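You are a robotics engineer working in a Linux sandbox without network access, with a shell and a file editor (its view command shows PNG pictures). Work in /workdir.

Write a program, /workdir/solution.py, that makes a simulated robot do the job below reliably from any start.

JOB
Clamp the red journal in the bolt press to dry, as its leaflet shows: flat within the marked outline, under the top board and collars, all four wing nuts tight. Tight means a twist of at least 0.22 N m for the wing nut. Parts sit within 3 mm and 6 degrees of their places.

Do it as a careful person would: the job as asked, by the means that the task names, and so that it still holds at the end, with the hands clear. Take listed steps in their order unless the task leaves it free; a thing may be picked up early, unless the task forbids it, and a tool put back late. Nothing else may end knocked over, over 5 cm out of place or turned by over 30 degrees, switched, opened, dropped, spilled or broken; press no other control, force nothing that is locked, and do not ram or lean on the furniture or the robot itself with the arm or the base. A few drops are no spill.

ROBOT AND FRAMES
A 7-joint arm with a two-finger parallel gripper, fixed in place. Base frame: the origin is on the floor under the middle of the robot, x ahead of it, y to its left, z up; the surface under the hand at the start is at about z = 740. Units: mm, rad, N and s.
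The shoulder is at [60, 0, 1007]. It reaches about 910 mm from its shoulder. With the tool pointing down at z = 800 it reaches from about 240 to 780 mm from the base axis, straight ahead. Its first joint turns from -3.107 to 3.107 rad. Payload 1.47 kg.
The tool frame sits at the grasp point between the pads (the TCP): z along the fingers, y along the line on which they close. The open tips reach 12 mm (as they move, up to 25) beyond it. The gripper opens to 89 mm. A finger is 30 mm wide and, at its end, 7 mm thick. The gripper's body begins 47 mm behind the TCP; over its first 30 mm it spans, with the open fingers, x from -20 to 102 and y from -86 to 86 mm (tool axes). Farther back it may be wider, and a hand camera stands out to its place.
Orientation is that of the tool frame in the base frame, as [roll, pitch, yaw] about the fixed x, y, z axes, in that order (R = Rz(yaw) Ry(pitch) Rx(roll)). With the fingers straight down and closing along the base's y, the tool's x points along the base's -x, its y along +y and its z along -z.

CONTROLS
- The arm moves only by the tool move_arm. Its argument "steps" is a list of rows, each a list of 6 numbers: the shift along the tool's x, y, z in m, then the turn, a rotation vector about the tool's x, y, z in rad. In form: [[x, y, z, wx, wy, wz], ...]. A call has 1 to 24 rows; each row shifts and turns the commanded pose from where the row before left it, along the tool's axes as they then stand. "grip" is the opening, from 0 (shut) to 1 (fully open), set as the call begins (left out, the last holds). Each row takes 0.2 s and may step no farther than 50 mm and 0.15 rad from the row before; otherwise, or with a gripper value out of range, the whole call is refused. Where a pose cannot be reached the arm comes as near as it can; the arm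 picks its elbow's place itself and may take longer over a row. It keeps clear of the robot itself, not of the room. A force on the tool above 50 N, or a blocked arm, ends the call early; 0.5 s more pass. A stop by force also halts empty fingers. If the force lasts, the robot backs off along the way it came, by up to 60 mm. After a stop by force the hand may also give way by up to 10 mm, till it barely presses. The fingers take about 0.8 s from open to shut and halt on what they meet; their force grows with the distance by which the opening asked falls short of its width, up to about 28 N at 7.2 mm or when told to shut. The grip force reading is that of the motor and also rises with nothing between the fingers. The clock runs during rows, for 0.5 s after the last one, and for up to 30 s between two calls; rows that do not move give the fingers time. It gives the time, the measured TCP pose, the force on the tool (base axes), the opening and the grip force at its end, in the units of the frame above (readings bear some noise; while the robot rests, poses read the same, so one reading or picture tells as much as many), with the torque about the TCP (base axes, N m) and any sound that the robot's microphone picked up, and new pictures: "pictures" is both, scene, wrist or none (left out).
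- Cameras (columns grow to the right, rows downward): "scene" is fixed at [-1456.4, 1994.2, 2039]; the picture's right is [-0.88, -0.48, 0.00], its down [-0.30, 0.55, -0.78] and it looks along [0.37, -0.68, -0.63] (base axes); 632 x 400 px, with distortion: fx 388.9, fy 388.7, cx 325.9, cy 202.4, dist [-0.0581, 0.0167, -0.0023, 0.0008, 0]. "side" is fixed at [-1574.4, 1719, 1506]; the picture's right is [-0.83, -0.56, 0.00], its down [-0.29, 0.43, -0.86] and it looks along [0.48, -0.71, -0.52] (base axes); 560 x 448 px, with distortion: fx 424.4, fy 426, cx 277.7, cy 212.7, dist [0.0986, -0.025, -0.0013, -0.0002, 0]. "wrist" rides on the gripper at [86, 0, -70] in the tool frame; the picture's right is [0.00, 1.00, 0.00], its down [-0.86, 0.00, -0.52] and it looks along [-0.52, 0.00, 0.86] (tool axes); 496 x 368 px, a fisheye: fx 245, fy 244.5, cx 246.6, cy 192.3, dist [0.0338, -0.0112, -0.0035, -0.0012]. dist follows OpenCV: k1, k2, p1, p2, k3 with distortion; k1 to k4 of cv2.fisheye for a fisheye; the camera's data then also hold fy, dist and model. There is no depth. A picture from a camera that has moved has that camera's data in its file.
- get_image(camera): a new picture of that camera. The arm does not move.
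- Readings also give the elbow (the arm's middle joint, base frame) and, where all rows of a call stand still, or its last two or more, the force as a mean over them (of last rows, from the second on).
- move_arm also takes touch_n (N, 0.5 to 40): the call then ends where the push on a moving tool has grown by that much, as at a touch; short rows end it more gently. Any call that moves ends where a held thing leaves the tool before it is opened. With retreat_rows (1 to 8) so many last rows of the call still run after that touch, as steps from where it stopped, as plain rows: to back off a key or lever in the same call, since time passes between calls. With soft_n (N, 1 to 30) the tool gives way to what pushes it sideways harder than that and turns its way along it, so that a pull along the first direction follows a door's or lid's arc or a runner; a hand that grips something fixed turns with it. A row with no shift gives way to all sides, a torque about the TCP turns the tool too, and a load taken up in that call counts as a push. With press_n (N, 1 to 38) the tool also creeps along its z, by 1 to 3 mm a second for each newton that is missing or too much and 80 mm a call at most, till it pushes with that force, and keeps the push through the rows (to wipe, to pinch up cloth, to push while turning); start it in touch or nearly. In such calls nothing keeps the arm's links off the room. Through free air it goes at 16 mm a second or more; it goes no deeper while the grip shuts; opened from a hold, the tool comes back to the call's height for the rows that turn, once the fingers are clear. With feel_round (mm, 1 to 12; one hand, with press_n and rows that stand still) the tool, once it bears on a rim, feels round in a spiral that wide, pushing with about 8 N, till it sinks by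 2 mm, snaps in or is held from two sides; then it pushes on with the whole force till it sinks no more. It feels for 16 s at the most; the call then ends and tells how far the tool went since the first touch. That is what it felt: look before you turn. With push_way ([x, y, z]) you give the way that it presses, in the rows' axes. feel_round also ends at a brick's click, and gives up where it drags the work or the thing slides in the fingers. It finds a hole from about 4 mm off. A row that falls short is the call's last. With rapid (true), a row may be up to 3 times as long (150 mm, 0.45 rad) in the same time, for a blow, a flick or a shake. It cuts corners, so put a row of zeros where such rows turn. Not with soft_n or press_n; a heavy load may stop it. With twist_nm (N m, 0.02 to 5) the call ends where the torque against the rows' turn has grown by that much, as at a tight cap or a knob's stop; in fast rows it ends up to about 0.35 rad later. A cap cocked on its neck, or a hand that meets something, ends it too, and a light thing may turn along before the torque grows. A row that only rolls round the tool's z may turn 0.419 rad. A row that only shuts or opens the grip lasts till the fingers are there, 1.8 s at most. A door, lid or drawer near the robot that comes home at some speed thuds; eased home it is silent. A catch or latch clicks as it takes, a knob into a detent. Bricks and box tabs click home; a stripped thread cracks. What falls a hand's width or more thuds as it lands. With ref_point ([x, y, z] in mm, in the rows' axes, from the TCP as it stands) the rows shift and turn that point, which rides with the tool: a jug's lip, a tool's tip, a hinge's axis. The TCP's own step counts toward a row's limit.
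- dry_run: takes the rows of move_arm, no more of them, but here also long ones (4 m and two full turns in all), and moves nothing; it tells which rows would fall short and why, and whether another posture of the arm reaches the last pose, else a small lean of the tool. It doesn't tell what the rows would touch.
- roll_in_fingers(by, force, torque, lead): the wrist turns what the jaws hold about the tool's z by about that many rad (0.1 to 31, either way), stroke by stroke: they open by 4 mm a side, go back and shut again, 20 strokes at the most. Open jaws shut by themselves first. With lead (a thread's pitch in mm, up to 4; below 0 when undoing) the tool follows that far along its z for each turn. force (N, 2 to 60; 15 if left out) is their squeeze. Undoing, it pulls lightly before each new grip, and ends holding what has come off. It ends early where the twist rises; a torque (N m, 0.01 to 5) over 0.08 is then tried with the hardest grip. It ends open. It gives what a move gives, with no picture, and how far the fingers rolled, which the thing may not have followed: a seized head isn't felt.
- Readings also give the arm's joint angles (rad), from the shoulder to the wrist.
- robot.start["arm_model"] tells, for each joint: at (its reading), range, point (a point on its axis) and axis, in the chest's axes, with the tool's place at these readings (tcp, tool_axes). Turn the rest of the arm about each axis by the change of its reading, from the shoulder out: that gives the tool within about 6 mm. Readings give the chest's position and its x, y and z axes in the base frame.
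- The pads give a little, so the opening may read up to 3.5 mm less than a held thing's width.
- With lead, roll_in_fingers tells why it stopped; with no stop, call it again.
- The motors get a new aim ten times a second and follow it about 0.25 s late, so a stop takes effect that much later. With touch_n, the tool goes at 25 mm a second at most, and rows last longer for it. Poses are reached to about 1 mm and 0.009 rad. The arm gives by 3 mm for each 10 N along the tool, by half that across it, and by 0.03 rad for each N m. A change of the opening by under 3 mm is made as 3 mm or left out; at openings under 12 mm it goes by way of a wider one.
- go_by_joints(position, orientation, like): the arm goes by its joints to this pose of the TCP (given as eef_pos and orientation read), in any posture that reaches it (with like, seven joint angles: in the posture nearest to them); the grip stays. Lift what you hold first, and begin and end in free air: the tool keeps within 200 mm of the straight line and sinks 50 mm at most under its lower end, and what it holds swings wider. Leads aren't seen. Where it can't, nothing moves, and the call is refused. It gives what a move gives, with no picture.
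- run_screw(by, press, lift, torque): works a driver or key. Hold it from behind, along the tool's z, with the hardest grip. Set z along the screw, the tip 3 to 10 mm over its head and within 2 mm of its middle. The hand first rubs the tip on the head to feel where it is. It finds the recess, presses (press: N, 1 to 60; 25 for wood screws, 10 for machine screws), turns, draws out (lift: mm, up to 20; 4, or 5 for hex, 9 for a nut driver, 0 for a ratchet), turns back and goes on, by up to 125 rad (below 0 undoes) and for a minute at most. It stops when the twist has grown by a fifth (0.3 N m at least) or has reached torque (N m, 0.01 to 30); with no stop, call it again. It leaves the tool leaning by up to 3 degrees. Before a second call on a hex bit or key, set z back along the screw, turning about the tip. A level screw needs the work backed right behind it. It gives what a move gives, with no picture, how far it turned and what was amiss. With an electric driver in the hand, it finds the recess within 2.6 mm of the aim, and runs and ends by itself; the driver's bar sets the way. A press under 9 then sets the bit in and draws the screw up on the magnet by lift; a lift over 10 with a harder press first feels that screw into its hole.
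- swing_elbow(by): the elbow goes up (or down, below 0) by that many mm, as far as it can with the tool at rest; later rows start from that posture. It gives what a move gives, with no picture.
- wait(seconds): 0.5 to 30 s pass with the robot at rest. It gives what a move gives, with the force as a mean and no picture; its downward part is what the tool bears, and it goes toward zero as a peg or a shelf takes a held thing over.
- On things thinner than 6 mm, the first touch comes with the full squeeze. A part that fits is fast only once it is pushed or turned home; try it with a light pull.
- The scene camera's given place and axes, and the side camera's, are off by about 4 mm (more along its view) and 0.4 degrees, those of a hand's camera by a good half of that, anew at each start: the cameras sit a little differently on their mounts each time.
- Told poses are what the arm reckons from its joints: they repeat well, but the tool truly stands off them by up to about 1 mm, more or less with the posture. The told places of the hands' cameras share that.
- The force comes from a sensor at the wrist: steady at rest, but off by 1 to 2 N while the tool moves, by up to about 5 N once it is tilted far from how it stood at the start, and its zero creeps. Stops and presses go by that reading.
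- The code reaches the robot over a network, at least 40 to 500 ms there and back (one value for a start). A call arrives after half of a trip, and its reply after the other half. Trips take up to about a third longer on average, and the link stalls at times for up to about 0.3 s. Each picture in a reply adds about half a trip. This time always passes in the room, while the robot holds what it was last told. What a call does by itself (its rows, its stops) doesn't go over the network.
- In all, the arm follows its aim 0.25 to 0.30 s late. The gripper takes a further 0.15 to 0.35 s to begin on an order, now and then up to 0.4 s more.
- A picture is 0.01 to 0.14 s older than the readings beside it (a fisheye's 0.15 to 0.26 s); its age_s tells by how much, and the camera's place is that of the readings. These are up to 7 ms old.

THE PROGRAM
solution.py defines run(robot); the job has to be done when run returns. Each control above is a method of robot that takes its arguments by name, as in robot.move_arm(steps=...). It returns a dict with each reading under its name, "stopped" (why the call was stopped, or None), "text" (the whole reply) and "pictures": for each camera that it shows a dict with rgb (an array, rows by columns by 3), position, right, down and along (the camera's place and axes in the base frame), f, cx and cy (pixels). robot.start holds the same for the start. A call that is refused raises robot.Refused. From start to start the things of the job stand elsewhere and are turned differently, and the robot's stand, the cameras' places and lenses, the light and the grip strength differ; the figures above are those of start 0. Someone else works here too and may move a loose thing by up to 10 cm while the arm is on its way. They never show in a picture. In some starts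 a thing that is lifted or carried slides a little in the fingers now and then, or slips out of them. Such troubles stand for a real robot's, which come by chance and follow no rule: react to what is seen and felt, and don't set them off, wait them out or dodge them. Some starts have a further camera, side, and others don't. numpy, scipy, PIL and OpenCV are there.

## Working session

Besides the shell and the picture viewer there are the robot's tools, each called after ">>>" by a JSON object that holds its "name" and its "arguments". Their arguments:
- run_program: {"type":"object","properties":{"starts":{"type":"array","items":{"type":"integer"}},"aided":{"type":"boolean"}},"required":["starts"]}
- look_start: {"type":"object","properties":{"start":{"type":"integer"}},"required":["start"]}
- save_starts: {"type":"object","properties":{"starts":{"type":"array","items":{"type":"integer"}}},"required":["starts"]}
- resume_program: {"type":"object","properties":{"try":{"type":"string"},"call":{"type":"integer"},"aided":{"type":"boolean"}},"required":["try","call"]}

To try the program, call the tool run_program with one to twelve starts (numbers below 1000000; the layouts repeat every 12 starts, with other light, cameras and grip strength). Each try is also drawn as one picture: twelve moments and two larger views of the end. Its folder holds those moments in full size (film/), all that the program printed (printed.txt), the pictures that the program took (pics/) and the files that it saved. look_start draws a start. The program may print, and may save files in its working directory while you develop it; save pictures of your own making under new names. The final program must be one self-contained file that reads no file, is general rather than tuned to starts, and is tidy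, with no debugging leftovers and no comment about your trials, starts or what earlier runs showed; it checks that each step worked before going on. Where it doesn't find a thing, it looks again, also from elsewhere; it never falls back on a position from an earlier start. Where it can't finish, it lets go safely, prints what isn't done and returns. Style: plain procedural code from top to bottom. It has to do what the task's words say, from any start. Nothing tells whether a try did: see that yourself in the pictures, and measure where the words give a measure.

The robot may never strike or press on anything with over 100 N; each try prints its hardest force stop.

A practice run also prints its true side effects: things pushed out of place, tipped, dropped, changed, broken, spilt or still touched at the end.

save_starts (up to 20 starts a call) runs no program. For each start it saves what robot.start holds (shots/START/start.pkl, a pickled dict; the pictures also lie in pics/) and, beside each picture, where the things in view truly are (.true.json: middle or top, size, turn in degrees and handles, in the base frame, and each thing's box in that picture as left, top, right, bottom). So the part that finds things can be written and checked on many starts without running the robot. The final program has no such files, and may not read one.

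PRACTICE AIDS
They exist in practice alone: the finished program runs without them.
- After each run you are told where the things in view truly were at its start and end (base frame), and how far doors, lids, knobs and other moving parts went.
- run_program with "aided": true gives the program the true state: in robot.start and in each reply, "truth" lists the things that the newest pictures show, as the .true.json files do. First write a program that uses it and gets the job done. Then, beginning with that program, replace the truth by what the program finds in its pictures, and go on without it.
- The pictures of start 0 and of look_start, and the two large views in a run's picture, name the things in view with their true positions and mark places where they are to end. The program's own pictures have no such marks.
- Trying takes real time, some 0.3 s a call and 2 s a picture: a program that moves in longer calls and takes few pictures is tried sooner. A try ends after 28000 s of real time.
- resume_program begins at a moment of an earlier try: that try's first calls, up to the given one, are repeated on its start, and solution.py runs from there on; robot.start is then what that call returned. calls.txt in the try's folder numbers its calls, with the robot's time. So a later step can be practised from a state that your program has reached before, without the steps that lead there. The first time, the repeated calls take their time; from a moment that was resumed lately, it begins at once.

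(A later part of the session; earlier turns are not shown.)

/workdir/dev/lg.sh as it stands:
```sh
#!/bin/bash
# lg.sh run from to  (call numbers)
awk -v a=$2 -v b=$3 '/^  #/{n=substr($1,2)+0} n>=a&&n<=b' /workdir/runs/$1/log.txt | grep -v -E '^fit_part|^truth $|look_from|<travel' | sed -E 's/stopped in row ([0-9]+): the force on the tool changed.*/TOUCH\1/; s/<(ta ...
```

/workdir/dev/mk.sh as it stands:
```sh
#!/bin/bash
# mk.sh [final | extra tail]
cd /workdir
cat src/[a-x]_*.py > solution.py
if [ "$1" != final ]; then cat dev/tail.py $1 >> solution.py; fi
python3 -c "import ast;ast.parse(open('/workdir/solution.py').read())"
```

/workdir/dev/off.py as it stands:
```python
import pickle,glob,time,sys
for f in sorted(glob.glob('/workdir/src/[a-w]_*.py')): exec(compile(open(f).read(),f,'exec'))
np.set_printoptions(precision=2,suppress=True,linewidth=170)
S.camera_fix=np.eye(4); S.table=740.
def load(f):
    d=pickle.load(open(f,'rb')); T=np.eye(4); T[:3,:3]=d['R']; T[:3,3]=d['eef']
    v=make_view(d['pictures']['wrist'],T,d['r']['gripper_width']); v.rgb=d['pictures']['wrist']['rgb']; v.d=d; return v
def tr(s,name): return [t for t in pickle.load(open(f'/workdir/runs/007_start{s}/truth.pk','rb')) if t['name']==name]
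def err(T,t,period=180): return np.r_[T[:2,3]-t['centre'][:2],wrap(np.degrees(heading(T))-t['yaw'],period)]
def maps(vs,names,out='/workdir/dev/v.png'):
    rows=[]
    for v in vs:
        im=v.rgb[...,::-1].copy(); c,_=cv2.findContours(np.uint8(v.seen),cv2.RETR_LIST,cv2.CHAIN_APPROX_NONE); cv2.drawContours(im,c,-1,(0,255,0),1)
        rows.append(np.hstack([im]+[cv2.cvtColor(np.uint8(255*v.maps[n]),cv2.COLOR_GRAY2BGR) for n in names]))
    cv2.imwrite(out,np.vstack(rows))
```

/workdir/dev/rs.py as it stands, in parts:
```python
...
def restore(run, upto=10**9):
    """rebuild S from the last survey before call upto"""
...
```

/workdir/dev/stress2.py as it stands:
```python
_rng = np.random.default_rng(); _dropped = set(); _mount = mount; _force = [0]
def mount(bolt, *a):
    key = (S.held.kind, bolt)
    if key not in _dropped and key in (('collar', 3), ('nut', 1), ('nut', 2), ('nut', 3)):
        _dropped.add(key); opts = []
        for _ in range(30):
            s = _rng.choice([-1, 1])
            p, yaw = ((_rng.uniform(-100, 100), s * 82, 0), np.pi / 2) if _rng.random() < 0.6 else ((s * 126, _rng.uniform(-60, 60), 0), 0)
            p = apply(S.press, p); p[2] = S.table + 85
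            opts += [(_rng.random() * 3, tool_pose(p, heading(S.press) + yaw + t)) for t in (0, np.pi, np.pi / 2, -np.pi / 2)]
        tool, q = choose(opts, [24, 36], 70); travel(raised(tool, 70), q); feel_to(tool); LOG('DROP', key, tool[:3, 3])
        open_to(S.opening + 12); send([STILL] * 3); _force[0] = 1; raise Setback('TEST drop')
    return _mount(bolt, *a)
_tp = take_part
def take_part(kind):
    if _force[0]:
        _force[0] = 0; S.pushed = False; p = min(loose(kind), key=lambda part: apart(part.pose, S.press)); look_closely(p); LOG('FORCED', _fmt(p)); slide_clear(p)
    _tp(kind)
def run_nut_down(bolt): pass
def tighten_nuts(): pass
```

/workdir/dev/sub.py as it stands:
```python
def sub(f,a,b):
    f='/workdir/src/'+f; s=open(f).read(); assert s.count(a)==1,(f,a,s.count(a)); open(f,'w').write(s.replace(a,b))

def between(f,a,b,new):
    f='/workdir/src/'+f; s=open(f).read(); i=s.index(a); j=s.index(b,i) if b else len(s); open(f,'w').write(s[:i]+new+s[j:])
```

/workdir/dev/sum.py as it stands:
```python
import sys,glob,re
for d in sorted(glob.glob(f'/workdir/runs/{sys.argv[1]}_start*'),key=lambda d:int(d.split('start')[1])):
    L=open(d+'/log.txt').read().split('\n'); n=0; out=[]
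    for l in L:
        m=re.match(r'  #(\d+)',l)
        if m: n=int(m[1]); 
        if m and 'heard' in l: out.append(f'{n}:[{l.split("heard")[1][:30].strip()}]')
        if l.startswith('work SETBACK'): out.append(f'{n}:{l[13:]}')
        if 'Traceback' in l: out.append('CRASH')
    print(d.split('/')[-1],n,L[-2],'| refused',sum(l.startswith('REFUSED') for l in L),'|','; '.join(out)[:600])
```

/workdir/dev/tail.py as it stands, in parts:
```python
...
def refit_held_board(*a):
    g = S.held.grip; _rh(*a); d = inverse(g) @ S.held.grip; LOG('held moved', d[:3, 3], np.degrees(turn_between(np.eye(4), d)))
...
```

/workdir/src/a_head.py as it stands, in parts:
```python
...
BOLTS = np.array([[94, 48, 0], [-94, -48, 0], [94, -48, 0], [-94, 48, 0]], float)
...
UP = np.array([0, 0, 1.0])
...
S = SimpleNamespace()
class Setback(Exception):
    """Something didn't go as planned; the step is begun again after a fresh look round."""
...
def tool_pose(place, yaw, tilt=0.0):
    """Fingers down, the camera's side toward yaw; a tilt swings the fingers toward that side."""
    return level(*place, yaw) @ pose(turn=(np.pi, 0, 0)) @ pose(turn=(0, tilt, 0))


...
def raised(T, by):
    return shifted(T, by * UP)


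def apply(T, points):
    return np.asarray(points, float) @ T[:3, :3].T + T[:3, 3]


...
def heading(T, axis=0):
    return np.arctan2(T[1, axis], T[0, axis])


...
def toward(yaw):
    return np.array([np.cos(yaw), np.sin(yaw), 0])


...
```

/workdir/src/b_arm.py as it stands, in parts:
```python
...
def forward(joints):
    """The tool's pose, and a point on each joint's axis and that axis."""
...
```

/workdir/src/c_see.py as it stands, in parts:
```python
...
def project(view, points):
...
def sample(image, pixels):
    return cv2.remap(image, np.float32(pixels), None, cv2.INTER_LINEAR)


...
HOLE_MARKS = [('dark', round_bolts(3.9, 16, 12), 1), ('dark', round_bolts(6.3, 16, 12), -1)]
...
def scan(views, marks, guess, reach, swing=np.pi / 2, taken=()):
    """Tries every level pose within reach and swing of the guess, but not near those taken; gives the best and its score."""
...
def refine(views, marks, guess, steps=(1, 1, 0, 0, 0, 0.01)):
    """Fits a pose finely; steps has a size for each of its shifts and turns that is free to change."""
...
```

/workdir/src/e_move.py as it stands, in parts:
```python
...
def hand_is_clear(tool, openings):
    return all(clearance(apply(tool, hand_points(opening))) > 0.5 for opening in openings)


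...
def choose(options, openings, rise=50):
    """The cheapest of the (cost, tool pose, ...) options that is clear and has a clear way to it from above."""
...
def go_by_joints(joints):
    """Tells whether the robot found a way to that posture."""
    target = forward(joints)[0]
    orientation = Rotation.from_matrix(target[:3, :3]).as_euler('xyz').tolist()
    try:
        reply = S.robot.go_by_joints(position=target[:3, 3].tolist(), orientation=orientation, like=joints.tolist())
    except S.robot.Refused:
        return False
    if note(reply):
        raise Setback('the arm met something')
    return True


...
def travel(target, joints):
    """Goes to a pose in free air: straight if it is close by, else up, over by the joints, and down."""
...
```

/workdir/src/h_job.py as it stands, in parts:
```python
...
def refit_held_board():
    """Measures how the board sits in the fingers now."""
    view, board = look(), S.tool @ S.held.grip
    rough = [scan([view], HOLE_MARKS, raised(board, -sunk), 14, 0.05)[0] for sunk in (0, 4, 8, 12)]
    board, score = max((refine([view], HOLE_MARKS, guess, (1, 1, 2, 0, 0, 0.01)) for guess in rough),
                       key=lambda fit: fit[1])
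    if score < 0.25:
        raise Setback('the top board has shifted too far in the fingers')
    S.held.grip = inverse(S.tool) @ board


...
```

```bash
cd /workdir && dev/lg.sh 027_start170 88 112 200 | grep -v survey | cut -c1-200; echo ......; dev/lg.sh 027_start170 322 333 220
```

```text
  #91 147.9 look<look<hover_over n1  [637.3, -433.6, 878.3] y-9.5 F[0.1, 0.3, 0.4] Tz-0.01 w44.5/0  
truth board [633.0, -430.0, 762.0] 170 t0
locate  -> (<634.9 -429.9 740.0 y-9.2 z1.00>, 0.45)
plan_board  -> <633.9 -429.8 788.2 y-9.2 z-0.98> o44 mount w20
  #92 149.7 settle_at<pick_up<put_board_on n4  [633.6, -429.9, 818.3] y-9.0 F[0.0, 0.2, 0.3] Tz0.0 w44.5/0  
  #93 151.9 feel_to<pick_up<put_board_on n8 (touch_n=4) [633.7, -429.6, 788.4] y-9.3 F[0.4, 0.2, 0.5] Tz0.0 w44.5/0  
  #94 153.0 settle_at<pick_up<put_board_on n2  [633.7, -429.6, 788.5] y-9.3 F[0.4, 0.3, 0.4] Tz-0.01 w44.5/0  
  #95 154.4 shut<pick_up<put_board_on n1 (grip=0.10) [634.0, -429.3, 787.1] y-9.3 F[0.7, 1.6, 0.6] Tz-0.07 w22.1/24  
  #96 155.9 move_to<pick_up<put_board_on n4  [633.8, -429.8, 832.1] y-9.3 F[0.4, 0.4, -3.3] Tz0.0 w22.1/24  
  #100 161.7 look<look<refit_held_board n1  [531.1, -201.1, 919.4] y17.5 F[0.2, 0.3, -3.3] Tz0.01 w22.1/24  
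truth press [531.0, -202.0, 790.0] 16 t0 | journal [531.0, -201.0, 786.0] -163 t0 | board [531.0, -202.0, 895.0] -163 t0
work SETBACK the top board has shifted too far in the fingers
  #101 162.7 shut<free_hand n1 (grip=0.00) [531.1, -201.1, 919.3] y17.5 F[0.2, 0.2, -3.3] Tz0.0 w22.1/24  
  #102 165.0 feel_to<free_hand n8 (touch_n=6) [530.8, -201.4, 949.2] y17.5 F[0.2, 0.8, -3.3] Tz-0.03 w22.1/24  
  #106 172.0 feel_to<set_down<free_hand n9 (touch_n=4) [634.7, -430.3, 797.0] y-9.6 F[0.1, 0.7, -3.1] Tz-0.03 w22.1/24  
  #107 174.8 feel_to<set_down<free_hand n24 (touch_n=3) [634.6, -430.3, 787.3] y-9.3 F[0.5, 0.2, -2.0] Tz0.01 w22.1/24  TOUCH11
  #108 176.2 feel_to<set_down<free_hand n24 (touch_n=3) [634.2, -430.2, 787.3] y-9.3 F[-0.2, 0.8, -1.4] Tz0.0 w22.1/24  TOUCH4
  #109 177.7 open_to<let_go<set_down n1 (grip=0.49) [634.3, -430.3, 787.3] y-9.3 F[0.1, 0.7, 0.2] Tz-0.01 w43.5/0  
  #110 179.1 move_to<let_go<set_down n3  [634.5, -429.6, 832.6] y-9.3 F[0.5, 0.1, 0.4] Tz-0.02 w43.5/0  
free_hand () -> <635.6 -430.4 738.8 y-9.3 z1.00>
......
  #322 531.6 feel_to<pick_up n8 (touch_n=4) [700.3, 99.3, 769.2] y-126.0 F[0.3, 0.3, 0.3] Tz0.01 w40.0/0  
  #323 532.7 settle_at<pick_up n2  [700.4, 99.4, 769.2] y-126.5 F[0.1, 0.2, 0.3] Tz0.0 w40.0/0  
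  #324 534.6 shut<pick_up n1 (grip=0.15) [700.4, 99.4, 769.2] y-126.5 F[0.3, 0.2, 0.2] Tz0.0 w23.7/23  
  #325 536.0 move_to<pick_up n4  [700.5, 99.2, 814.0] y-126.4 F[0.3, 0.7, 0.0] Tz0.01 w23.7/24  
put_collar_on SETBACK no clear way to reach it
work SETBACK no clear way to reach it
  #326 536.9 shut<free_hand n1 (grip=0.00) [700.6, 98.8, 813.5] y-126.5 F[0.4, 0.3, 0.2] Tz0.01 w23.7/23  
  #327 539.2 feel_to<free_hand n8 (touch_n=6) [700.6, 98.9, 843.4] y-126.5 F[0.4, 0.4, -0.1] Tz0.01 w23.7/23  
put_aside SETBACK the arm met something
free_hand SETBACK the arm met something
  #330 544.8 shut<free_hand n1 (grip=0.00) [539.1, 214.2, 940.4] y11.1 F[0.2, -0.1, 0.3] Tz0.01 w0.0/18  
  #331 545.9 move_to<free_hand n2  [538.9, 213.6, 986.3] y11.1 F[0.1, 0.1, 0.1] Tz0.01 w0.0/18  
free_hand () -> None
  #332 546.7 open_to<survey<take_stock n1 (grip=0.00) [539.1, 213.7, 986.0] y11.1 F[0.1, 0.1, 0.1] Tz0.01 w0.0/19  
```

```bash
cd /workdir && for a in "170 212 219" "173 199 206" "176 227 234" "168 278 285"; do set -- $a; echo == $1; dev/lg.sh 027_start$1 $2 $3 170 | grep -v -E 'SETBACK|settle_at|nuts'; dev/lg.sh 027_start$1 $3 $(($3+40)) 400 | grep find_parts | head -1; done
```

```text
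== 170
  #214 356.2 look<look<hover_over n1  [769.6, -117.5, 826.0] y-0.1 F[0.3, 0.4, 0.5] Tz0.0 w39.7/0  
truth collar [780.0, -119.0, 746.0] -74 t0
plan_part  -> <770.3 -117.4 771.1 y0.0 z-0.99> o40 fetch w24
  #216 360.4 feel_to<pick_up n8 (touch_n=4) [770.6, -116.4, 771.3] y0.2 F[0.6, 0.5, 0.7] Tz0.0 w39.7/0  
  #219 364.2 shut<pick_up n1 (grip=0.00) [770.9, -117.2, 771.1] y-0.3 F[0.1, -0.1, 0.3] Tz0.0 w0.0/19  
find_parts  -> (collar<761.2 35.4 741.7 y0.0 z1.00>, collar<801.1 -68.3 741.7 y0.0 z1.00>, collar<700.5 98.8 741.7 y0.0 z1.00>, nut<862.1 76.4 750.1 y-3.4 z0.00>, nut<361.2 31.3 750.2 y-151.2 z0.00>, nut<615.6 144.5 741.7 y35.7 z1.00>, nut<657.9 12.1 750.1 y88.1 z0.00>)
== 173
  #200 330.6 feel_to<pick_up n8 (touch_n=4) [724.9, 2.0, 766.9] y-134.8 F[0.2, 0.2, -0.2] Tz0.01 w39.4/0  
  #203 334.2 shut<pick_up n1 (grip=0.15) [725.8, 0.6, 766.8] y-134.8 F[0.1, -0.1, -0.3] Tz0.01 w12.2/0  
  #204 335.1 shut<pick_up n1  [725.8, 0.6, 766.8] y-134.8 F[0.1, -0.1, -0.3] Tz0.01 w12.2/0  
  #205 335.9 shut<pick_up n1  [725.8, 0.6, 766.8] y-134.8 F[0.1, -0.2, -0.3] Tz0.01 w12.2/0  
  #206 336.8 shut<pick_up n1  [725.8, 0.6, 766.8] y-134.8 F[0.1, -0.1, -0.2] Tz0.0 w12.2/0  
find_parts  -> (collar<652.6 145.4 739.0 y0.0 z1.00>, collar<671.1 -7.6 739.0 y0.0 z1.00>, nut<877.9 140.7 747.4 y-1.1 z0.00>, nut<712.3 213.8 747.5 y23.3 z0.00>, nut<617.0 131.1 747.4 y-77.3 z0.00>, nut<526.5 159.6 747.4 y-51.2 z0.00>)
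== 176
  #228 425.6 feel_to<pick_up n8 (touch_n=4) [519.2, 377.6, 767.8] y-95.6 F[-0.5, 0.1, 0.6] Tz-0.01 w39.8/0  
  #231 429.9 shut<pick_up n1 (grip=0.15) [518.2, 377.6, 768.0] y-95.1 F[-0.3, -0.1, 0.4] Tz0.0 w12.9/0  
  #232 430.9 shut<pick_up n1  [518.2, 377.6, 768.0] y-95.1 F[-0.3, 0.0, 0.4] Tz0.0 w12.9/0  
  #233 432.0 shut<pick_up n1  [518.2, 377.6, 768.0] y-95.1 F[-0.3, 0.1, 0.5] Tz0.0 w12.9/0  
  #234 433.1 shut<pick_up n1  [518.2, 377.6, 768.0] y-95.1 F[-0.2, -0.2, 0.5] Tz0.0 w12.9/0  
find_parts  -> (collar<551.1 328.6 739.7 y0.0 z1.00>, nut<715.6 53.3 748.1 y-163.0 z0.00>, nut<404.5 277.8 748.2 y44.7 z0.00>, nut<413.9 201.9 748.1 y70.0 z0.00>, nut<346.7 287.0 748.1 y-55.5 z0.00>)
== 168
  #278 485.7 feel_to<pick_up n8 (touch_n=3) [705.0, 30.3, 760.4] y79.0 F[0.2, -0.3, 0.5] Tz-0.02 w56.3/0  TOUCH8
  #279 487.3 feel_to<pick_up n4 (touch_n=3) [705.0, 29.9, 760.4] y79.0 F[0.1, -0.1, 0.7] Tz-0.01 w56.3/0  TOUCH4
  #282 491.6 shut<pick_up n1 (grip=0.34) [708.0, 30.3, 772.0] y78.9 F[-0.7, -0.2, 4.0] Tz-0.03 w26.9/7  stopped in row 1: the held thing left the tool; the commanded pose
  #283 492.5 shut<pick_up n1  [707.2, 30.6, 769.3] y78.9 F[0.6, -0.1, 0.6] Tz-0.01 w31.7/0  
  #284 493.5 shut<pick_up n1  [707.1, 30.6, 769.3] y78.9 F[0.5, 0.0, 0.6] Tz0.0 w31.7/0  
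  #285 494.4 shut<pick_up n1  [707.1, 30.6, 769.3] y78.9 F[0.5, -0.1, 0.5] Tz-0.01 w31.7/0  
find_parts  -> (nut<589.9 189.1 746.7 y38.9 z0.00>, nut<703.4 10.2 746.8 y173.9 z0.00>, nut<702.2 218.3 746.8 y-133.0 z0.00>, nut<544.1 176.4 746.7 y-67.2 z0.00>)
```

```bash
cd /workdir && ls runs/027_start170/*refit_held*; cat > dev/t48.py <<'E'
exec(open('/workdir/dev/off.py').read())
import glob
res=[]
for f in sorted(glob.glob('/workdir/runs/02[4-7]_start*/*refit_held_board.pkl')):
    d=pickle.load(open(f,'rb')); S.camera_fix=d['fix']; v=load(f); T=np.eye(4); T[:3,:3]=d['R']; T[:3,3]=d['eef']
    board=T@d['held'].grip
    rough=[scan([v],HOLE_MARKS,raised(board,-s),14,0.05)[0] for s in (0,4,8,12)]
    b,score=max((refine([v],HOLE_MARKS,g,(1,1,2,0,0,0.01)) for g in rough),key=lambda f:f[1])
    px=project(v,apply(b,BOLTS+16*UP))
    print(f.split('/')[-2:][0],f.split('/')[-1][:5],'%.2f'%score,(b-board)[:3,3],sample(v.seen,px[None])[0])
    if '027_start170' in f: res.append(v)
maps(res,['dark'])
E
python3 dev/t48.py
```

```text
runs/027_start170/v0100_refit_held_board.pkl
runs/027_start170/v0148_refit_held_board.pkl
024_start132 v0096 0.40 [ 3.05 -0.47  0.69] [0. 1. 0. 1.]
024_start133 v0093 0.44 [-1.05  1.5   0.13] [1. 0. 1. 0.]
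024_start138 v0137 0.39 [ 0.62 -0.24 -0.  ] [1. 0. 1. 0.]
024_start140 v0112 0.38 [-0.19  0.92 -1.07] [1. 0. 1. 0.]
024_start141 v0100 0.41 [ 1.3  -0.85  0.36] [1. 0. 1. 0.]
024_start143 v0090 0.40 [ 0.83 -1.37 -0.4 ] [1. 0. 1. 0.]
025_start144 v0078 0.39 [ 2.13 -0.2   0.56] [0. 1. 0. 1.]
025_start145 v0130 0.45 [-1.62  2.2   0.51] [1. 0. 1. 0.]
025_start146 v0112 0.37 [-0.05 -0.43 -1.09] [1. 0. 1. 0.]
025_start147 v0094 0.38 [ 2.09 -1.64 -0.33] [0. 1. 0. 1.]
025_start148 v0114 0.43 [0.69 0.85 0.16] [1. 0. 1. 0.]
025_start149 v0113 0.41 [ 2.04 -1.21  1.01] [1. 0. 1. 0.]
025_start150 v0130 0.40 [-1.51  1.48  2.3 ] [1. 0. 1. 0.]
025_start151 v0101 0.35 [-3.35 -0.91  0.91] [0. 1. 0. 1.]
025_start152 v0100 0.40 [ 0.14  0.82 -1.51] [1. 0. 1. 0.]
025_start153 v0079 0.37 [ 0.02  0.67 -1.23] [0. 1. 0. 1.]
025_start154 v0106 0.46 [ 0.18 -1.66 -0.26] [1. 0. 1. 0.]
025_start155 v0125 0.41 [-1.13  0.84  0.93] [1. 0. 1. 0.]
026_start158 v0090 0.34 [ 0.54  0.75 -0.  ] [1. 0. 1. 0.]
026_start159 v0101 0.40 [-1.94 -0.95 -0.71] [0. 1. 0. 1.]
026_start160 v0090 0.41 [-0.04 -0.54 -0.23] [1. 0. 1. 0.]
026_start161 v0100 0.39 [ 0.89 -1.56 -1.31] [1. 0. 1. 0.]
026_start163 v0093 0.34 [-1.54 -1.83 -0.03] [0. 1. 0. 1.]
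026_start165 v0092 0.37 [ 1.9  -0.87  0.56] [0. 1. 0. 1.]
026_start166 v0096 0.43 [ 0.53  0.83 -1.43] [1. 0. 1. 0.]
026_start167 v0107 0.40 [-1.68  0.75  0.64] [1. 0. 1. 0.]
027_start168 v0085 0.40 [ 2.16  0.72 -0.82] [0. 1. 0. 1.]
027_start170 v0100 0.22 [0.17 1.45 0.25] [1. 0. 1. 0.]
027_start170 v0148 0.37 [-0.53 -1.7   2.5 ] [1. 0. 1. 0.]
027_start171 v0103 0.40 [ 0.74 -2.12  0.43] [0. 1. 0. 1.]
027_start173 v0114 0.40 [ 1.8  -1.24 -0.64] [1. 0. 1. 0.]
027_start176 v0079 0.39 [ 0.82 -2.15  1.35] [1. 0. 1. 0.]
027_start178 v0113 0.42 [ 0.38 -1.2  -0.63] [1. 0. 1. 0.]
```

View /workdir/dev/v.png

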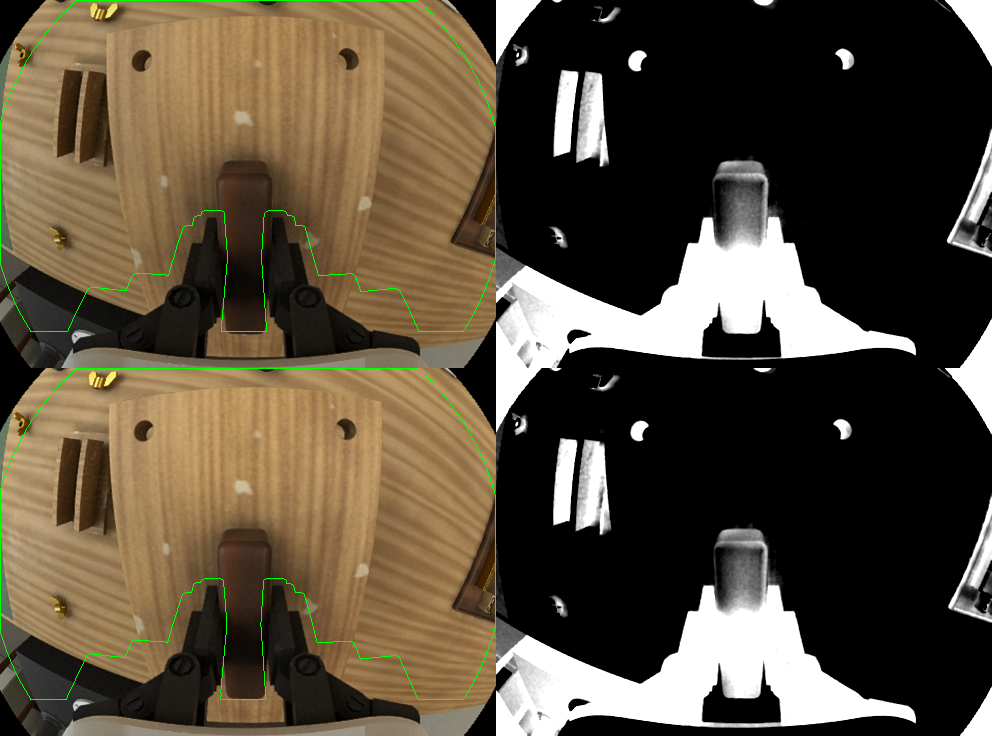

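```bash
cd /workdir && python3 - <<'E'
exec(open('/workdir/dev/sub.py').read())
sub('h_job.py','for sunk in (0, 4, 8, 12)]','for sunk in range(-6, 13, 3)]')
sub('h_job.py','    if score < 0.25:\n','    if score < 0.2:\n')
sub('e_move.py',"raise Setback('the arm met something')","raise Setback('the arm was stopped on its way')")
E
sed -i 's/for s in (0,4,8,12)/for s in range(-6,13,3)/' dev/t48.py; python3 dev/t48.py | tail -12
python3 - <<'E'
s=open('/workdir/dev/stress2.py').read()
s=s.replace("p[2] = S.table + 85","p[2] = S.table + 75").replace("s * 82, 0), np.pi / 2)","s * 90, 0), np.pi / 2)").replace("(s * 126,","(s * 134,")
s=s.replace("opts += [(_rng.random() * 3, tool_pose(p, heading(S.press) + yaw + t)) for t in (0, np.pi, np.pi / 2, -np.pi / 2)]",
"out = np.arctan2(*(S.press[:2, :2] @ (s * toward(yaw)[:2]))[::-1])\n            opts += [(_rng.random() * 3 + 3 * (dz > 0), tool_pose(p + dz * UP, out + t, tilt)) for t, tilt in ((0, -0.4), (np.pi, 0.4)) for dz in (0, 25)]")
s=s.replace("tool, q = choose(opts, [24, 36], 70); travel(raised(tool, 70), q)","tool, q = choose(opts, [round(S.opening)], 70); travel(raised(tool, 70), q)")
open('/workdir/dev/stress2.py','w').write(s)
E
cat > /tmp/t.py <<'E'
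exec(open('/workdir/dev/rs.py').read())
restore('026_start166',933); S.tool=forward(S.arm.home)[0]; S.joints=S.arm.home.copy(); S.held=None; S.opening=24
_rng=np.random.default_rng(); ok=0
for _ in range(30):
    s = _rng.choice([-1, 1])
    p, yaw = ((_rng.uniform(-100, 100), s * 90, 0), np.pi / 2) if _rng.random() < 0.6 else ((s * 134, _rng.uniform(-60, 60), 0), 0)
    p = apply(S.press, p); p[2] = S.table + 75
    out = np.arctan2(*(S.press[:2, :2] @ (s * toward(yaw)[:2]))[::-1])
    print([int(hand_is_clear(tool_pose(p + dz * UP, out + t, tilt),[24])) for t, tilt in ((0, -0.4), (np.pi, 0.4)) for dz in (0, 25)],end=' ')
E
python3 /tmp/t.py
```

```text
026_start161 v0100 0.39 [ 0.93 -1.53 -1.33] [1. 0. 1. 0.]
026_start163 v0093 0.34 [-1.57 -1.82 -0.01] [0. 1. 0. 1.]
026_start165 v0092 0.37 [ 1.91 -0.89  0.58] [0. 1. 0. 1.]
026_start166 v0096 0.43 [ 0.57  0.79 -1.48] [1. 0. 1. 0.]
026_start167 v0107 0.40 [-1.69  0.75  0.63] [1. 0. 1. 0.]
027_start168 v0085 0.40 [ 2.23  0.99 -0.82] [0. 1. 0. 1.]
027_start170 v0100 0.37 [-0.6  -1.45  4.63] [1. 0. 1. 0.]
027_start170 v0148 0.37 [-0.53 -1.7   2.5 ] [1. 0. 1. 0.]
027_start171 v0103 0.40 [ 0.74 -2.19  0.43] [0. 1. 0. 1.]
027_start173 v0114 0.40 [ 1.84 -1.19 -0.66] [1. 0. 1. 0.]
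027_start176 v0079 0.39 [ 0.8  -2.11  1.23] [1. 0. 1. 0.]
027_start178 v0113 0.42 [ 0.35 -1.24 -0.51] [1. 0. 1. 0.]
[0, 1, 0, 1] [0, 1, 0, 1] [0, 1, 0, 1] [0, 1, 0, 1] [0, 0, 0, 0] [0, 1, 0, 1] [0, 1, 0, 1] [0, 0, 0, 0] [0, 1, 0, 1] [0, 0, 0, 0] [0, 1, 0, 1] [0, 1, 0, 1] [0, 1, 0, 1] [0, 1, 0, 1] [0, 0, 0, 0] [0, 1, 0, 1] [0, 1, 0, 1] [0, 1, 0, 1] [0, 1, 0, 1] [0, 1, 0, 1] [0, 1, 0, 1] [0, 0, 0, 0] [0, 0, 0, 0] [0, 0, 0, 0] [0, 0, 0, 0] [0, 1, 0, 1] [0, 1, 0, 1] [0, 1, 0, 1] [0, 0, 0, 0] [0, 0, 0, 0] 
```

```bash
cd /workdir && dev/mk.sh dev/stress2.py
```

```text
(no output)
```

>>> {"name": "run_program", "arguments": {"starts": [181,182,184,187,189,190], "aided": true}}

```text
start 181: the program ran to its end; ended at 3201 s after 1935 calls; force stops 0; side effects: none; picture: runs/028_start181/film.png
truly, at the start (base frame, mm): bolt press middle [597.0, -28.0, 790.0], turned -89.0 degrees; red journal middle [620.0, 154.0, 801.0], turned -177.0 degrees; top board middle [526.0, -283.0, 762.0], turned 174.0 degrees; black collar middle [781.0, 238.0, 746.0], turned -29.0 degrees; black collar middle [710.0, 88.0, 746.0], turned 89.0 degrees; black collar middle [483.0, -92.0, 746.0], turned 126.0 degrees; black collar middle [730.0, -58.0, 746.0], turned 78.0 degrees; wing nut middle [405.0, 156.0, 748.0], turned 140.0 degrees; wing nut middle [382.0, 71.0, 748.0], turned -99.0 degrees; wing nut middle [790.0, 111.0, 748.0], turned 156.0 degrees; wing nut middle [495.0, 79.0, 748.0], turned 95.0 degrees; book rest middle [620.0, 154.0, 760.0], turned -87.0 degrees
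truly, at the end (base frame, mm): bolt press middle [592.0, -29.0, 790.0], turned -87.0 degrees; red journal middle [593.0, -29.0, 786.0], turned 94.0 degrees; top board middle [593.0, -28.0, 820.0], turned -86.0 degrees; black collar middle [635.0, 69.0, 820.0], turned -12.0 degrees; black collar middle [551.0, -126.0, 820.0], turned 67.0 degrees; black collar middle [647.0, -120.0, 820.0], turned 103.0 degrees; black collar middle [539.0, 62.0, 820.0], turned 109.0 degrees; wing nut middle [550.0, -125.0, 844.0], turned 75.0 degrees; wing nut middle [643.0, 113.0, 751.0], turned -148.0 degrees; wing nut middle [539.0, 62.0, 844.0], turned -83.0 degrees; wing nut middle [646.0, -120.0, 844.0], turned -98.0 degrees; book rest middle [643.0, 157.0, 760.0], turned -85.0 degrees; press leaflet middle [931.0, -10.0, 873.0], turned -90.0 degrees; yellow painting t-shirt middle [716.0, 490.0, 775.0], its own corners (two of the hem, then the upper outer ends) [[797.0, 485.0, 742.0], [721.0, 467.0, 741.0], [700.0, 588.0, 741.0], [777.0, 417.0, 743.0]], the middle of its top edge [624.0, 543.0, 742.0], 17% lying open
Setback: the collar slipped in the fingers.
Setback: TEST drop.
Setback: the nut isn't where it was.
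Setback: the nut isn't where it was.
Setback: the nut slipped in the fingers.
Setback: TEST drop.
Setback: the nut slipped in the fingers.
Setback: the nut slipped in the fingers.
Setback: the nut isn't where it was.
Setback: the nut isn't where it was.
Setback: the nut isn't where it was.
Setback: the nut isn't where it was.
Setback: the nut slipped in the fingers.
Setback: the fingers didn't close on the nut.
Setback: the nut isn't where it was.
Setback: the nut isn't where it was.
Setback: the nut isn't where it was.
Setback: no clear way to reach it.
Setback: the nut slipped in the fingers.
Setback: the nut isn't where it was.
Setback: no clear way to reach it.
Setback: no clear way to reach it.
Setback: no clear way to reach it.
Setback: no clear way to reach it.
Setback: no clear way to reach it.
Setback: no clear way to reach it.
Setback: no clear way to reach it.
Setback: no clear way to reach it.
Setback: no clear way to reach it.
Setback: no clear way to reach it.
Setback: no clear way to reach it.
Setback: no clear way to reach it.
Setback: no clear way to reach it.
Setback: no clear way to reach it.
Setback: no clear way to reach it.
Setback: no clear way to reach it.
Setback: no clear way to reach it.
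Setback: no clear way to reach it.
Setback: no clear way to reach it.
Setback: no clear way to reach it.
Setback: no clear way to reach it.
Not done: putting on all wing nuts; tightening the wing nuts.

start 182: the program ran to its end; ended at 1642 s after 954 calls; force stops 0; side effects: none; picture: runs/028_start182/film.png
truly, at the start (base frame, mm): bolt press middle [531.0, -202.0, 790.0], turned 16.0 degrees; red journal middle [547.0, 2.0, 801.0], turned -177.0 degrees; top board middle [633.0, -430.0, 762.0], turned 170.0 degrees; black collar middle [700.0, 98.0, 746.0], turned 106.0 degrees; black collar middle [780.0, -119.0, 746.0], turned -74.0 degrees; black collar middle [723.0, -166.0, 746.0], turned 90.0 degrees; black collar middle [760.0, 34.0, 746.0], turned 161.0 degrees; wing nut middle [354.0, 43.0, 748.0], turned -156.0 degrees; wing nut middle [612.0, 141.0, 751.0], turned 38.0 degrees; wing nut middle [855.0, 63.0, 748.0], turned -2.0 degrees; wing nut middle [671.0, 11.0, 748.0], turned 90.0 degrees; book rest middle [547.0, 2.0, 760.0], turned -87.0 degrees
truly, at the end (base frame, mm): bolt press middle [530.0, -201.0, 790.0], turned 16.0 degrees; red journal middle [530.0, -201.0, 786.0], turned -164.0 degrees; top board middle [531.0, -199.0, 820.0], turned -164.0 degrees; black collar middle [427.0, -181.0, 820.0], turned -57.0 degrees; black collar middle [454.0, -273.0, 820.0], turned -106.0 degrees; black collar middle [607.0, -128.0, 820.0], turned 68.0 degrees; black collar middle [634.0, -220.0, 820.0], turned 135.0 degrees; wing nut middle [453.0, -273.0, 844.0], turned -125.0 degrees; wing nut middle [633.0, -221.0, 844.0], turned 69.0 degrees; wing nut middle [426.0, -181.0, 844.0], turned 64.0 degrees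; wing nut middle [606.0, -128.0, 844.0], turned 76.0 degrees; book rest middle [547.0, 2.0, 760.0], turned -87.0 degrees; press leaflet middle [927.0, -194.0, 873.0], turned -88.0 degrees
Setback: the fingers met something on their way down to the board.
Setback: TEST drop.
Setback: TEST drop.
Setback: TEST drop.
Setback: the fingers didn't close on the nut.
Setback: TEST drop.
The journal is clamped and all four wing nuts are tight.

start 184: the program ran to its end; ended at 1785 s after 1126 calls; force stops 0; side effects: none; picture: runs/028_start184/film.png
truly, at the start (base frame, mm): bolt press middle [455.0, -123.0, 790.0], turned -177.0 degrees; red journal middle [575.0, 20.0, 801.0], turned 179.0 degrees; top board middle [547.0, -391.0, 762.0], turned -14.0 degrees; black collar middle [370.0, 31.0, 746.0], turned 20.0 degrees; black collar middle [655.0, -76.0, 746.0], turned 101.0 degrees; black collar middle [313.0, 6.0, 746.0], turned -34.0 degrees; black collar middle [424.0, 12.0, 746.0], turned 19.0 degrees; wing nut middle [628.0, -132.0, 748.0], turned 116.0 degrees; wing nut middle [744.0, 148.0, 748.0], turned -100.0 degrees; wing nut middle [476.0, 140.0, 748.0], turned 147.0 degrees; wing nut middle [653.0, -208.0, 748.0], turned -98.0 degrees; yellow painting t-shirt middle [666.0, 340.0, 775.0], its own corners (two of the hem, then the upper outer ends) [[746.0, 336.0, 742.0], [671.0, 317.0, 741.0], [649.0, 439.0, 741.0], [727.0, 267.0, 743.0]], the middle of its top edge [574.0, 393.0, 742.0], 17% lying open; book rest middle [575.0, 20.0, 760.0], turned -91.0 degrees
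truly, at the end (base frame, mm): bolt press middle [455.0, -123.0, 790.0], turned -177.0 degrees; red journal middle [456.0, -123.0, 786.0], turned -177.0 degrees; top board middle [456.0, -121.0, 820.0], turned 3.0 degrees; black collar middle [365.0, -176.0, 820.0], turned -63.0 degrees; black collar middle [359.0, -80.0, 820.0], turned 30.0 degrees; black collar middle [552.0, -165.0, 820.0], turned -66.0 degrees; black collar middle [547.0, -70.0, 820.0], turned -11.0 degrees; wing nut middle [547.0, -70.0, 844.0], turned 82.0 degrees; wing nut middle [359.0, -80.0, 844.0], turned 75.0 degrees; wing nut middle [552.0, -166.0, 844.0], turned -108.0 degrees; wing nut middle [364.0, -176.0, 844.0], turned -120.0 degrees; book rest middle [575.0, 20.0, 760.0], turned -91.0 degrees
Setback: TEST drop.
Setback: the arm finds no way there.
Setback: the arm finds no way there.
Setback: the arm finds no way there.
Setback: the arm finds no way there.
Setback: the arm finds no way there.
Setback: the collar isn't where it was.
Setback: the nut isn't where it was.
Setback: TEST drop.
Setback: TEST drop.
Setback: TEST drop.
The journal is clamped and all four wing nuts are tight.

start 187: the program ran to its end; ended at 1727 s after 1042 calls; force stops 0; side effects: none; picture: runs/028_start187/film.png
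truly, at the start (base frame, mm): bolt press middle [623.0, -171.0, 790.0], turned -161.0 degrees; red journal middle [566.0, 2.0, 801.0], turned -175.0 degrees; top board middle [500.0, -410.0, 762.0], turned 36.0 degrees; black collar middle [480.0, 164.0, 746.0], turned -60.0 degrees; black collar middle [363.0, -103.0, 746.0], turned 27.0 degrees; wing nut middle [549.0, 94.0, 748.0], turned 35.0 degrees; wing nut middle [831.0, 91.0, 748.0], turned -12.0 degrees; wing nut middle [306.0, 71.0, 748.0], turned -12.0 degrees; letter e type middle [505.0, -630.0, 756.0], turned -86.0 degrees
truly, at the end (base frame, mm): bolt press middle [622.0, -170.0, 790.0], turned -161.0 degrees; red journal middle [622.0, -170.0, 786.0], turned -161.0 degrees; top board middle [624.0, -170.0, 820.0], turned -161.0 degrees; black collar middle [519.0, -156.0, 820.0], turned 124.0 degrees; black collar middle [727.0, -184.0, 820.0], turned -100.0 degrees; black collar middle [550.0, -246.0, 820.0], turned -134.0 degrees; black collar middle [696.0, -94.0, 820.0], turned 47.0 degrees; wing nut middle [696.0, -94.0, 844.0], turned 81.0 degrees; wing nut middle [727.0, -185.0, 844.0], turned 74.0 degrees; wing nut middle [518.0, -156.0, 844.0], turned 71.0 degrees; wing nut middle [549.0, -246.0, 844.0], turned -117.0 degrees; book rest middle [566.0, 2.0, 760.0], turned -85.0 degrees; press leaflet middle [876.0, -177.0, 873.0], turned -90.0 degrees
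Setback: the collar didn't go over its bolt.
Setback: TEST drop.
Setback: TEST drop.
Setback: TEST drop.
Setback: TEST drop.
The journal is clamped and all four wing nuts are tight.

start 189: the program ran to its end; ended at 1544 s after 891 calls; force stops 0; side effects: none; picture: runs/028_start189/film.png
truly, at the start (base frame, mm): bolt press middle [545.0, -87.0, 790.0], turned 11.0 degrees; red journal middle [568.0, 66.0, 801.0], turned -177.0 degrees; top board middle [508.0, -309.0, 762.0], turned -155.0 degrees; black collar middle [664.0, 179.0, 746.0], turned 18.0 degrees; black collar middle [749.0, 76.0, 746.0], turned 164.0 degrees; black collar middle [720.0, 25.0, 746.0], turned 79.0 degrees; black collar middle [668.0, 116.0, 746.0], turned -5.0 degrees; wing nut middle [495.0, 156.0, 748.0], turned -114.0 degrees; wing nut middle [431.0, 79.0, 748.0], turned -138.0 degrees; wing nut middle [516.0, 233.0, 748.0], turned -32.0 degrees; wing nut middle [806.0, 131.0, 748.0], turned 88.0 degrees; book rest middle [568.0, 66.0, 760.0], turned -87.0 degrees
truly, at the end (base frame, mm): bolt press middle [544.0, -86.0, 790.0], turned 11.0 degrees; red journal middle [544.0, -86.0, 786.0], turned -169.0 degrees; top board middle [545.0, -86.0, 820.0], turned 11.0 degrees; black collar middle [443.0, -57.0, 820.0], turned 13.0 degrees; black collar middle [646.0, -115.0, 820.0], turned -170.0 degrees; black collar middle [628.0, -21.0, 820.0], turned 73.0 degrees; black collar middle [461.0, -151.0, 820.0], turned -23.0 degrees; wing nut middle [461.0, -150.0, 844.0], turned 70.0 degrees; wing nut middle [627.0, -21.0, 844.0], turned 88.0 degrees; wing nut middle [646.0, -115.0, 844.0], turned -101.0 degrees; wing nut middle [443.0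, -56.0, 844.0], turned -98.0 degrees; book rest middle [568.0, 67.0, 760.0], turned -87.0 degrees; press leaflet middle [882.0, -120.0, 873.0], turned -90.0 degrees
Setback: TEST drop.
Setback: TEST drop.
Setback: TEST drop.
Setback: TEST drop.
Setback: no clear way to reach it.
Setback: the nut isn't where it was.
The journal is clamped and all four wing nuts are tight.

start 190: the program ran to its end; ended at 2379 s after 1360 calls; force stops 0; side effects: none; picture: runs/028_start190/film.png
truly, at the start (base frame, mm): bolt press middle [609.0, -184.0, 790.0], turned -126.0 degrees; red journal middle [590.0, 15.0, 801.0], turned -176.0 degrees; top board middle [676.0, -425.0, 762.0], turned -166.0 degrees; black collar middle [407.0, -49.0, 746.0], turned 125.0 degrees; black collar middle [600.0, 119.0, 746.0], turned 25.0 degrees; black collar middle [773.0, -79.0, 746.0], turned 167.0 degrees; black collar middle [536.0, 95.0, 746.0], turned -129.0 degrees; wing nut middle [461.0, 177.0, 748.0], turned -62.0 degrees; wing nut middle [667.0, 115.0, 748.0], turned -69.0 degrees; wing nut middle [706.0, -7.0, 748.0], turned 169.0 degrees; wing nut middle [757.0, 70.0, 748.0], turned 85.0 degrees; book rest middle [590.0, 15.0, 760.0], turned -86.0 degrees
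truly, at the end (base frame, mm): bolt press middle [608.0, -184.0, 790.0], turned -126.0 degrees; red journal middle [609.0, -184.0, 786.0], turned 54.0 degrees; top board middle [609.0, -185.0, 820.0], turned -126.0 degrees; black collar middle [592.0, -289.0, 820.0], turned 124.0 degrees; black collar middle [703.0, -137.0, 820.0], turned 23.0 degrees; black collar middle [625.0, -80.0, 820.0], turned 151.0 degrees; black collar middle [514.0, -232.0, 820.0], turned 106.0 degrees; wing nut middle [703.0, -136.0, 844.0], turned 78.0 degrees; wing nut middle [514.0, -231.0, 844.0], turned -117.0 degrees; wing nut middle [625.0, -80.0, 844.0], turned -98.0 degrees; wing nut middle [592.0, -288.0, 844.0], turned 62.0 degrees; book rest middle [590.0, 14.0, 760.0], turned -85.0 degrees; press leaflet middle [932.0, -170.0, 873.0], turned -90.0 degrees
Setback: the collar slipped in the fingers.
Setback: TEST drop.
Setback: TEST drop.
Setback: the nut slipped in the fingers.
Setback: the nut slipped in the fingers.
Setback: the nut slipped in the fingers.
Setback: the nut slipped in the fingers.
Setback: TEST drop.
Setback: the fingers didn't close on the nut.
Setback: the nut slipped in the fingers.
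Setback: TEST drop.
Setback: the nut isn't where it was.
Setback: the nut isn't where it was.
The journal is clamped and all four wing nuts are tight.
```

```bash
cd /workdir && python3 dev/sum.py 028 | cut -c1-620; for s in 181 182 184 187 189 190; do echo == $s; grep -E '^(FORCED|slide_clear)' runs/028_start$s/log.txt | cut -c1-110; done
```

```text
028_start181 1935 END 3200.9 | refused 7 | 240:the collar slipped in the fingers; 424:TEST drop; 467:the nut isn't where it was; 505:the nut isn't where it was; 609:the nut slipped in the fingers; 693:TEST drop; 753:the nut slipped in the fingers; 789:the nut slipped in the fingers; 845:the nut isn't where it was; 883:the nut isn't where it was; 938:the nut isn't where it was; 978:the nut isn't where it was; 1015:the nut slipped in the fingers; 1056:the fingers didn't close on the nut; 1097:the nut isn't where it was; 1152:the nut isn't where it was; 1208:the nut isn't where it was; 1235:no clear way to reach it;
028_start182 954 END 1642.2 | refused 2 | 105:the fingers met something on their way down to the board; 288:TEST drop; 455:TEST drop; 614:TEST drop; 690:the fingers didn't close on the nut; 861:TEST drop
028_start184 1126 END 1784.5 | refused 22 | 211:TEST drop; 246:the arm finds no way there; 279:the arm finds no way there; 311:the arm finds no way there; 345:the arm finds no way there; 379:the arm finds no way there; 418:the collar isn't where it was; 579:the nut isn't where it was; 684:TEST drop; 842:TEST drop; 1030:TEST drop
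028_start187 1042 END 1726.5 | refused 5 | 175:the collar didn't go over its bolt; 292:TEST drop; 552:TEST drop; 741:TEST drop; 921:TEST drop
028_start189 891 END 1544.4 | refused 0 | 212:TEST drop; 381:TEST drop; 514:TEST drop; 689:TEST drop; 718:no clear way to reach it; 776:the nut isn't where it was
028_start190 1360 END 2378.5 | refused 7 | 225:[: thud]; 225:the collar slipped in the fingers; 295:TEST drop; 453:TEST drop; 618:the nut slipped in the fingers; 684:[: thud]; 684:the nut slipped in the fingers; 731:[: thud]; 731:the nut slipped in the fingers; 791:[: thud]; 791:the nut slipped in the fingers; 865:TEST drop; 938:the fingers didn't close on the nut; 1036:the nut slipped in the fingers; 1134:TEST drop; 1193:the nut isn't where it was; 1254:the nut isn't where it was
== 181
FORCED nut<630.6 111.6 760.9 y90.4 z-1.00>
slide_clear SETBACK the nut isn't where it was
slide_clear SETBACK the nut isn't where it was
FORCED nut<586.0 -186.2 760.9 y-84.4 z-1.00>
slide_clear (nut<564.3 -181.7 738.6 y66.0 z1.00>) -> None cpu1.7
slide_clear SETBACK the nut isn't where it was
slide_clear (nut<522.3 -51.5 747.1 y163.3 z0.00>) -> None cpu1.5
slide_clear SETBACK the nut isn't where it was
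slide_clear SETBACK the nut isn't where it was
slide_clear (nut<655.4 105.0 760.9 y-130.8 z-1.00>) -> None cpu1.1
slide_clear SETBACK the nut isn't where it was
slide_clear (nut<648.7 108.8 760.9 y46.8 z-1.00>) -> None cpu1.2
slide_clear SETBACK the nut isn't where it was
slide_clear SETBACK no clear way to reach it
slide_clear SETBACK no clear way to reach it
slide_clear SETBACK no clear way to reach it
slide_clear SETBACK no clear way to reach it
slide_clear SETBACK no clear way to reach it
slide_clear SETBACK no clear way to reach it
slide_clear SETBACK no clear way to reach it
slide_clear SETBACK no clear way to reach it
slide_clear SETBACK no clear way to reach it
slide_clear SETBACK no clear way to reach it
slide_clear SETBACK no clear way to reach it
slide_clear SETBACK no clear way to reach it
slide_clear SETBACK no clear way to reach it
slide_clear SETBACK no clear way to reach it
slide_clear SETBACK no clear way to reach it
slide_clear SETBACK no clear way to reach it
slide_clear SETBACK no clear way to reach it
slide_clear SETBACK no clear way to reach it
slide_clear SETBACK no clear way to reach it
slide_clear SETBACK no clear way to reach it
slide_clear SETBACK no clear way to reach it
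slide_clear SETBACK no clear way to reach it
== 182
FORCED collar<534.8 -339.0 739.4 y0.0 z1.00>
slide_clear (collar<464.4 -338.6 751.4 y93.4 z0.00>) -> None cpu2.6
FORCED nut<392.6 -62.8 747.9 y172.3 z0.00>
slide_clear (nut<383.2 -103.5 739.4 y159.4 z1.00>) -> None cpu5.5
FORCED nut<603.1 -265.9 761.7 y-74.4 z-1.00>
slide_clear (nut<635.7 -257.8 753.2 y71.5 z-0.52>) -> None cpu1.3
FORCED nut<498.8 -299.5 761.7 y-64.8 z-1.00>
slide_clear (nut<447.7 -323.5 739.4 y-31.7 z1.00>) -> None cpu1.3
== 184
FORCED collar<588.4 -82.5 751.4 y-106.5 z0.00>
slide_clear SETBACK the collar isn't where it was
FORCED nut<430.7 -14.3 761.7 y-86.1 z-1.00>
slide_clear (nut<458.6 -26.8 747.9 y130.2 z0.00>) -> None cpu1.4
FORCED nut<576.4 -81.3 747.9 y63.9 z0.00>
slide_clear (nut<594.2 -122.3 747.9 y-3.9 z0.00>) -> None cpu1.4
FORCED nut<473.1 -205.5 761.7 y91.5 z-1.00>
slide_clear (nut<474.4 -204.3 739.4 y-116.5 z1.00>) -> None cpu1.2
== 187
FORCED collar<671.2 -418.9 751.7 y-60.8 z0.00>
slide_clear (collar<658.2 -442.5 751.7 y162.8 z0.00>) -> None cpu3.4
FORCED nut<483.6 -250.7 762.0 y-160.7 z-1.00>
slide_clear (nut<465.7 -212.5 753.5 y35.7 z-0.52>) -> None cpu1.8
FORCED nut<497.0 -194.5 753.5 y-30.2 z-0.52>
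slide_clear (nut<505.5 -237.7 748.1 y-9.1 z0.00>) -> None cpu1.4
FORCED nut<563.2 -73.1 748.2 y111.6 z0.00>
slide_clear (nut<536.8 -79.8 739.7 y-60.0 z1.00>) -> None cpu1.0
== 189
FORCED collar<438.1 -5.4 738.6 y0.0 z1.00>
slide_clear (collar<469.2 8.8 738.6 y0.0 z1.00>) -> None cpu1.1
FORCED nut<557.9 -175.8 760.9 y-87.2 z-1.00>
slide_clear (nut<505.8 -197.1 760.9 y-150.0 z-1.00>) -> None cpu1.3
FORCED nut<591.5 -154.5 752.4 y-56.3 z-0.52>
slide_clear (nut<537.3 -181.0 738.6 y87.1 z1.00>) -> None cpu1.4
FORCED nut<561.4 12.8 747.1 y96.5 z0.00>
slide_clear SETBACK no clear way to reach it
slide_clear (nut<561.6 13.8 747.1 y94.0 z0.00>) -> None cpu1.4
slide_clear SETBACK the nut isn't where it was
slide_clear (nut<551.2 26.0 747.1 y-30.0 z0.00>) -> None cpu0.8
slide_clear (nut<486.8 8.6 760.9 y115.3 z-1.00>) -> None cpu0.8
== 190
FORCED collar<421.1 -352.2 739.3 y0.0 z1.00>
slide_clear (collar<418.7 -308.4 739.3 y0.0 z1.00>) -> None cpu4.5
FORCED nut<533.3 -322.7 761.6 y54.8 z-1.00>
slide_clear (nut<513.2 -323.3 753.1 y-129.0 z-0.52>) -> None cpu1.6
FORCED nut<573.7 -96.6 761.6 y-35.8 z-1.00>
slide_clear (nut<541.5 -137.0 753.1 y-71.8 z-0.52>) -> None cpu1.3
FORCED nut<691.6 -84.0 761.6 y-122.4 z-1.00>
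slide_clear (nut<671.3 -65.9 753.1 y29.2 z-0.52>) -> None cpu0.9
slide_clear SETBACK the nut isn't where it was
slide_clear (nut<668.3 -67.8 739.3 y99.0 z1.00>) -> None cpu1.2
slide_clear SETBACK the nut isn't where it was
```

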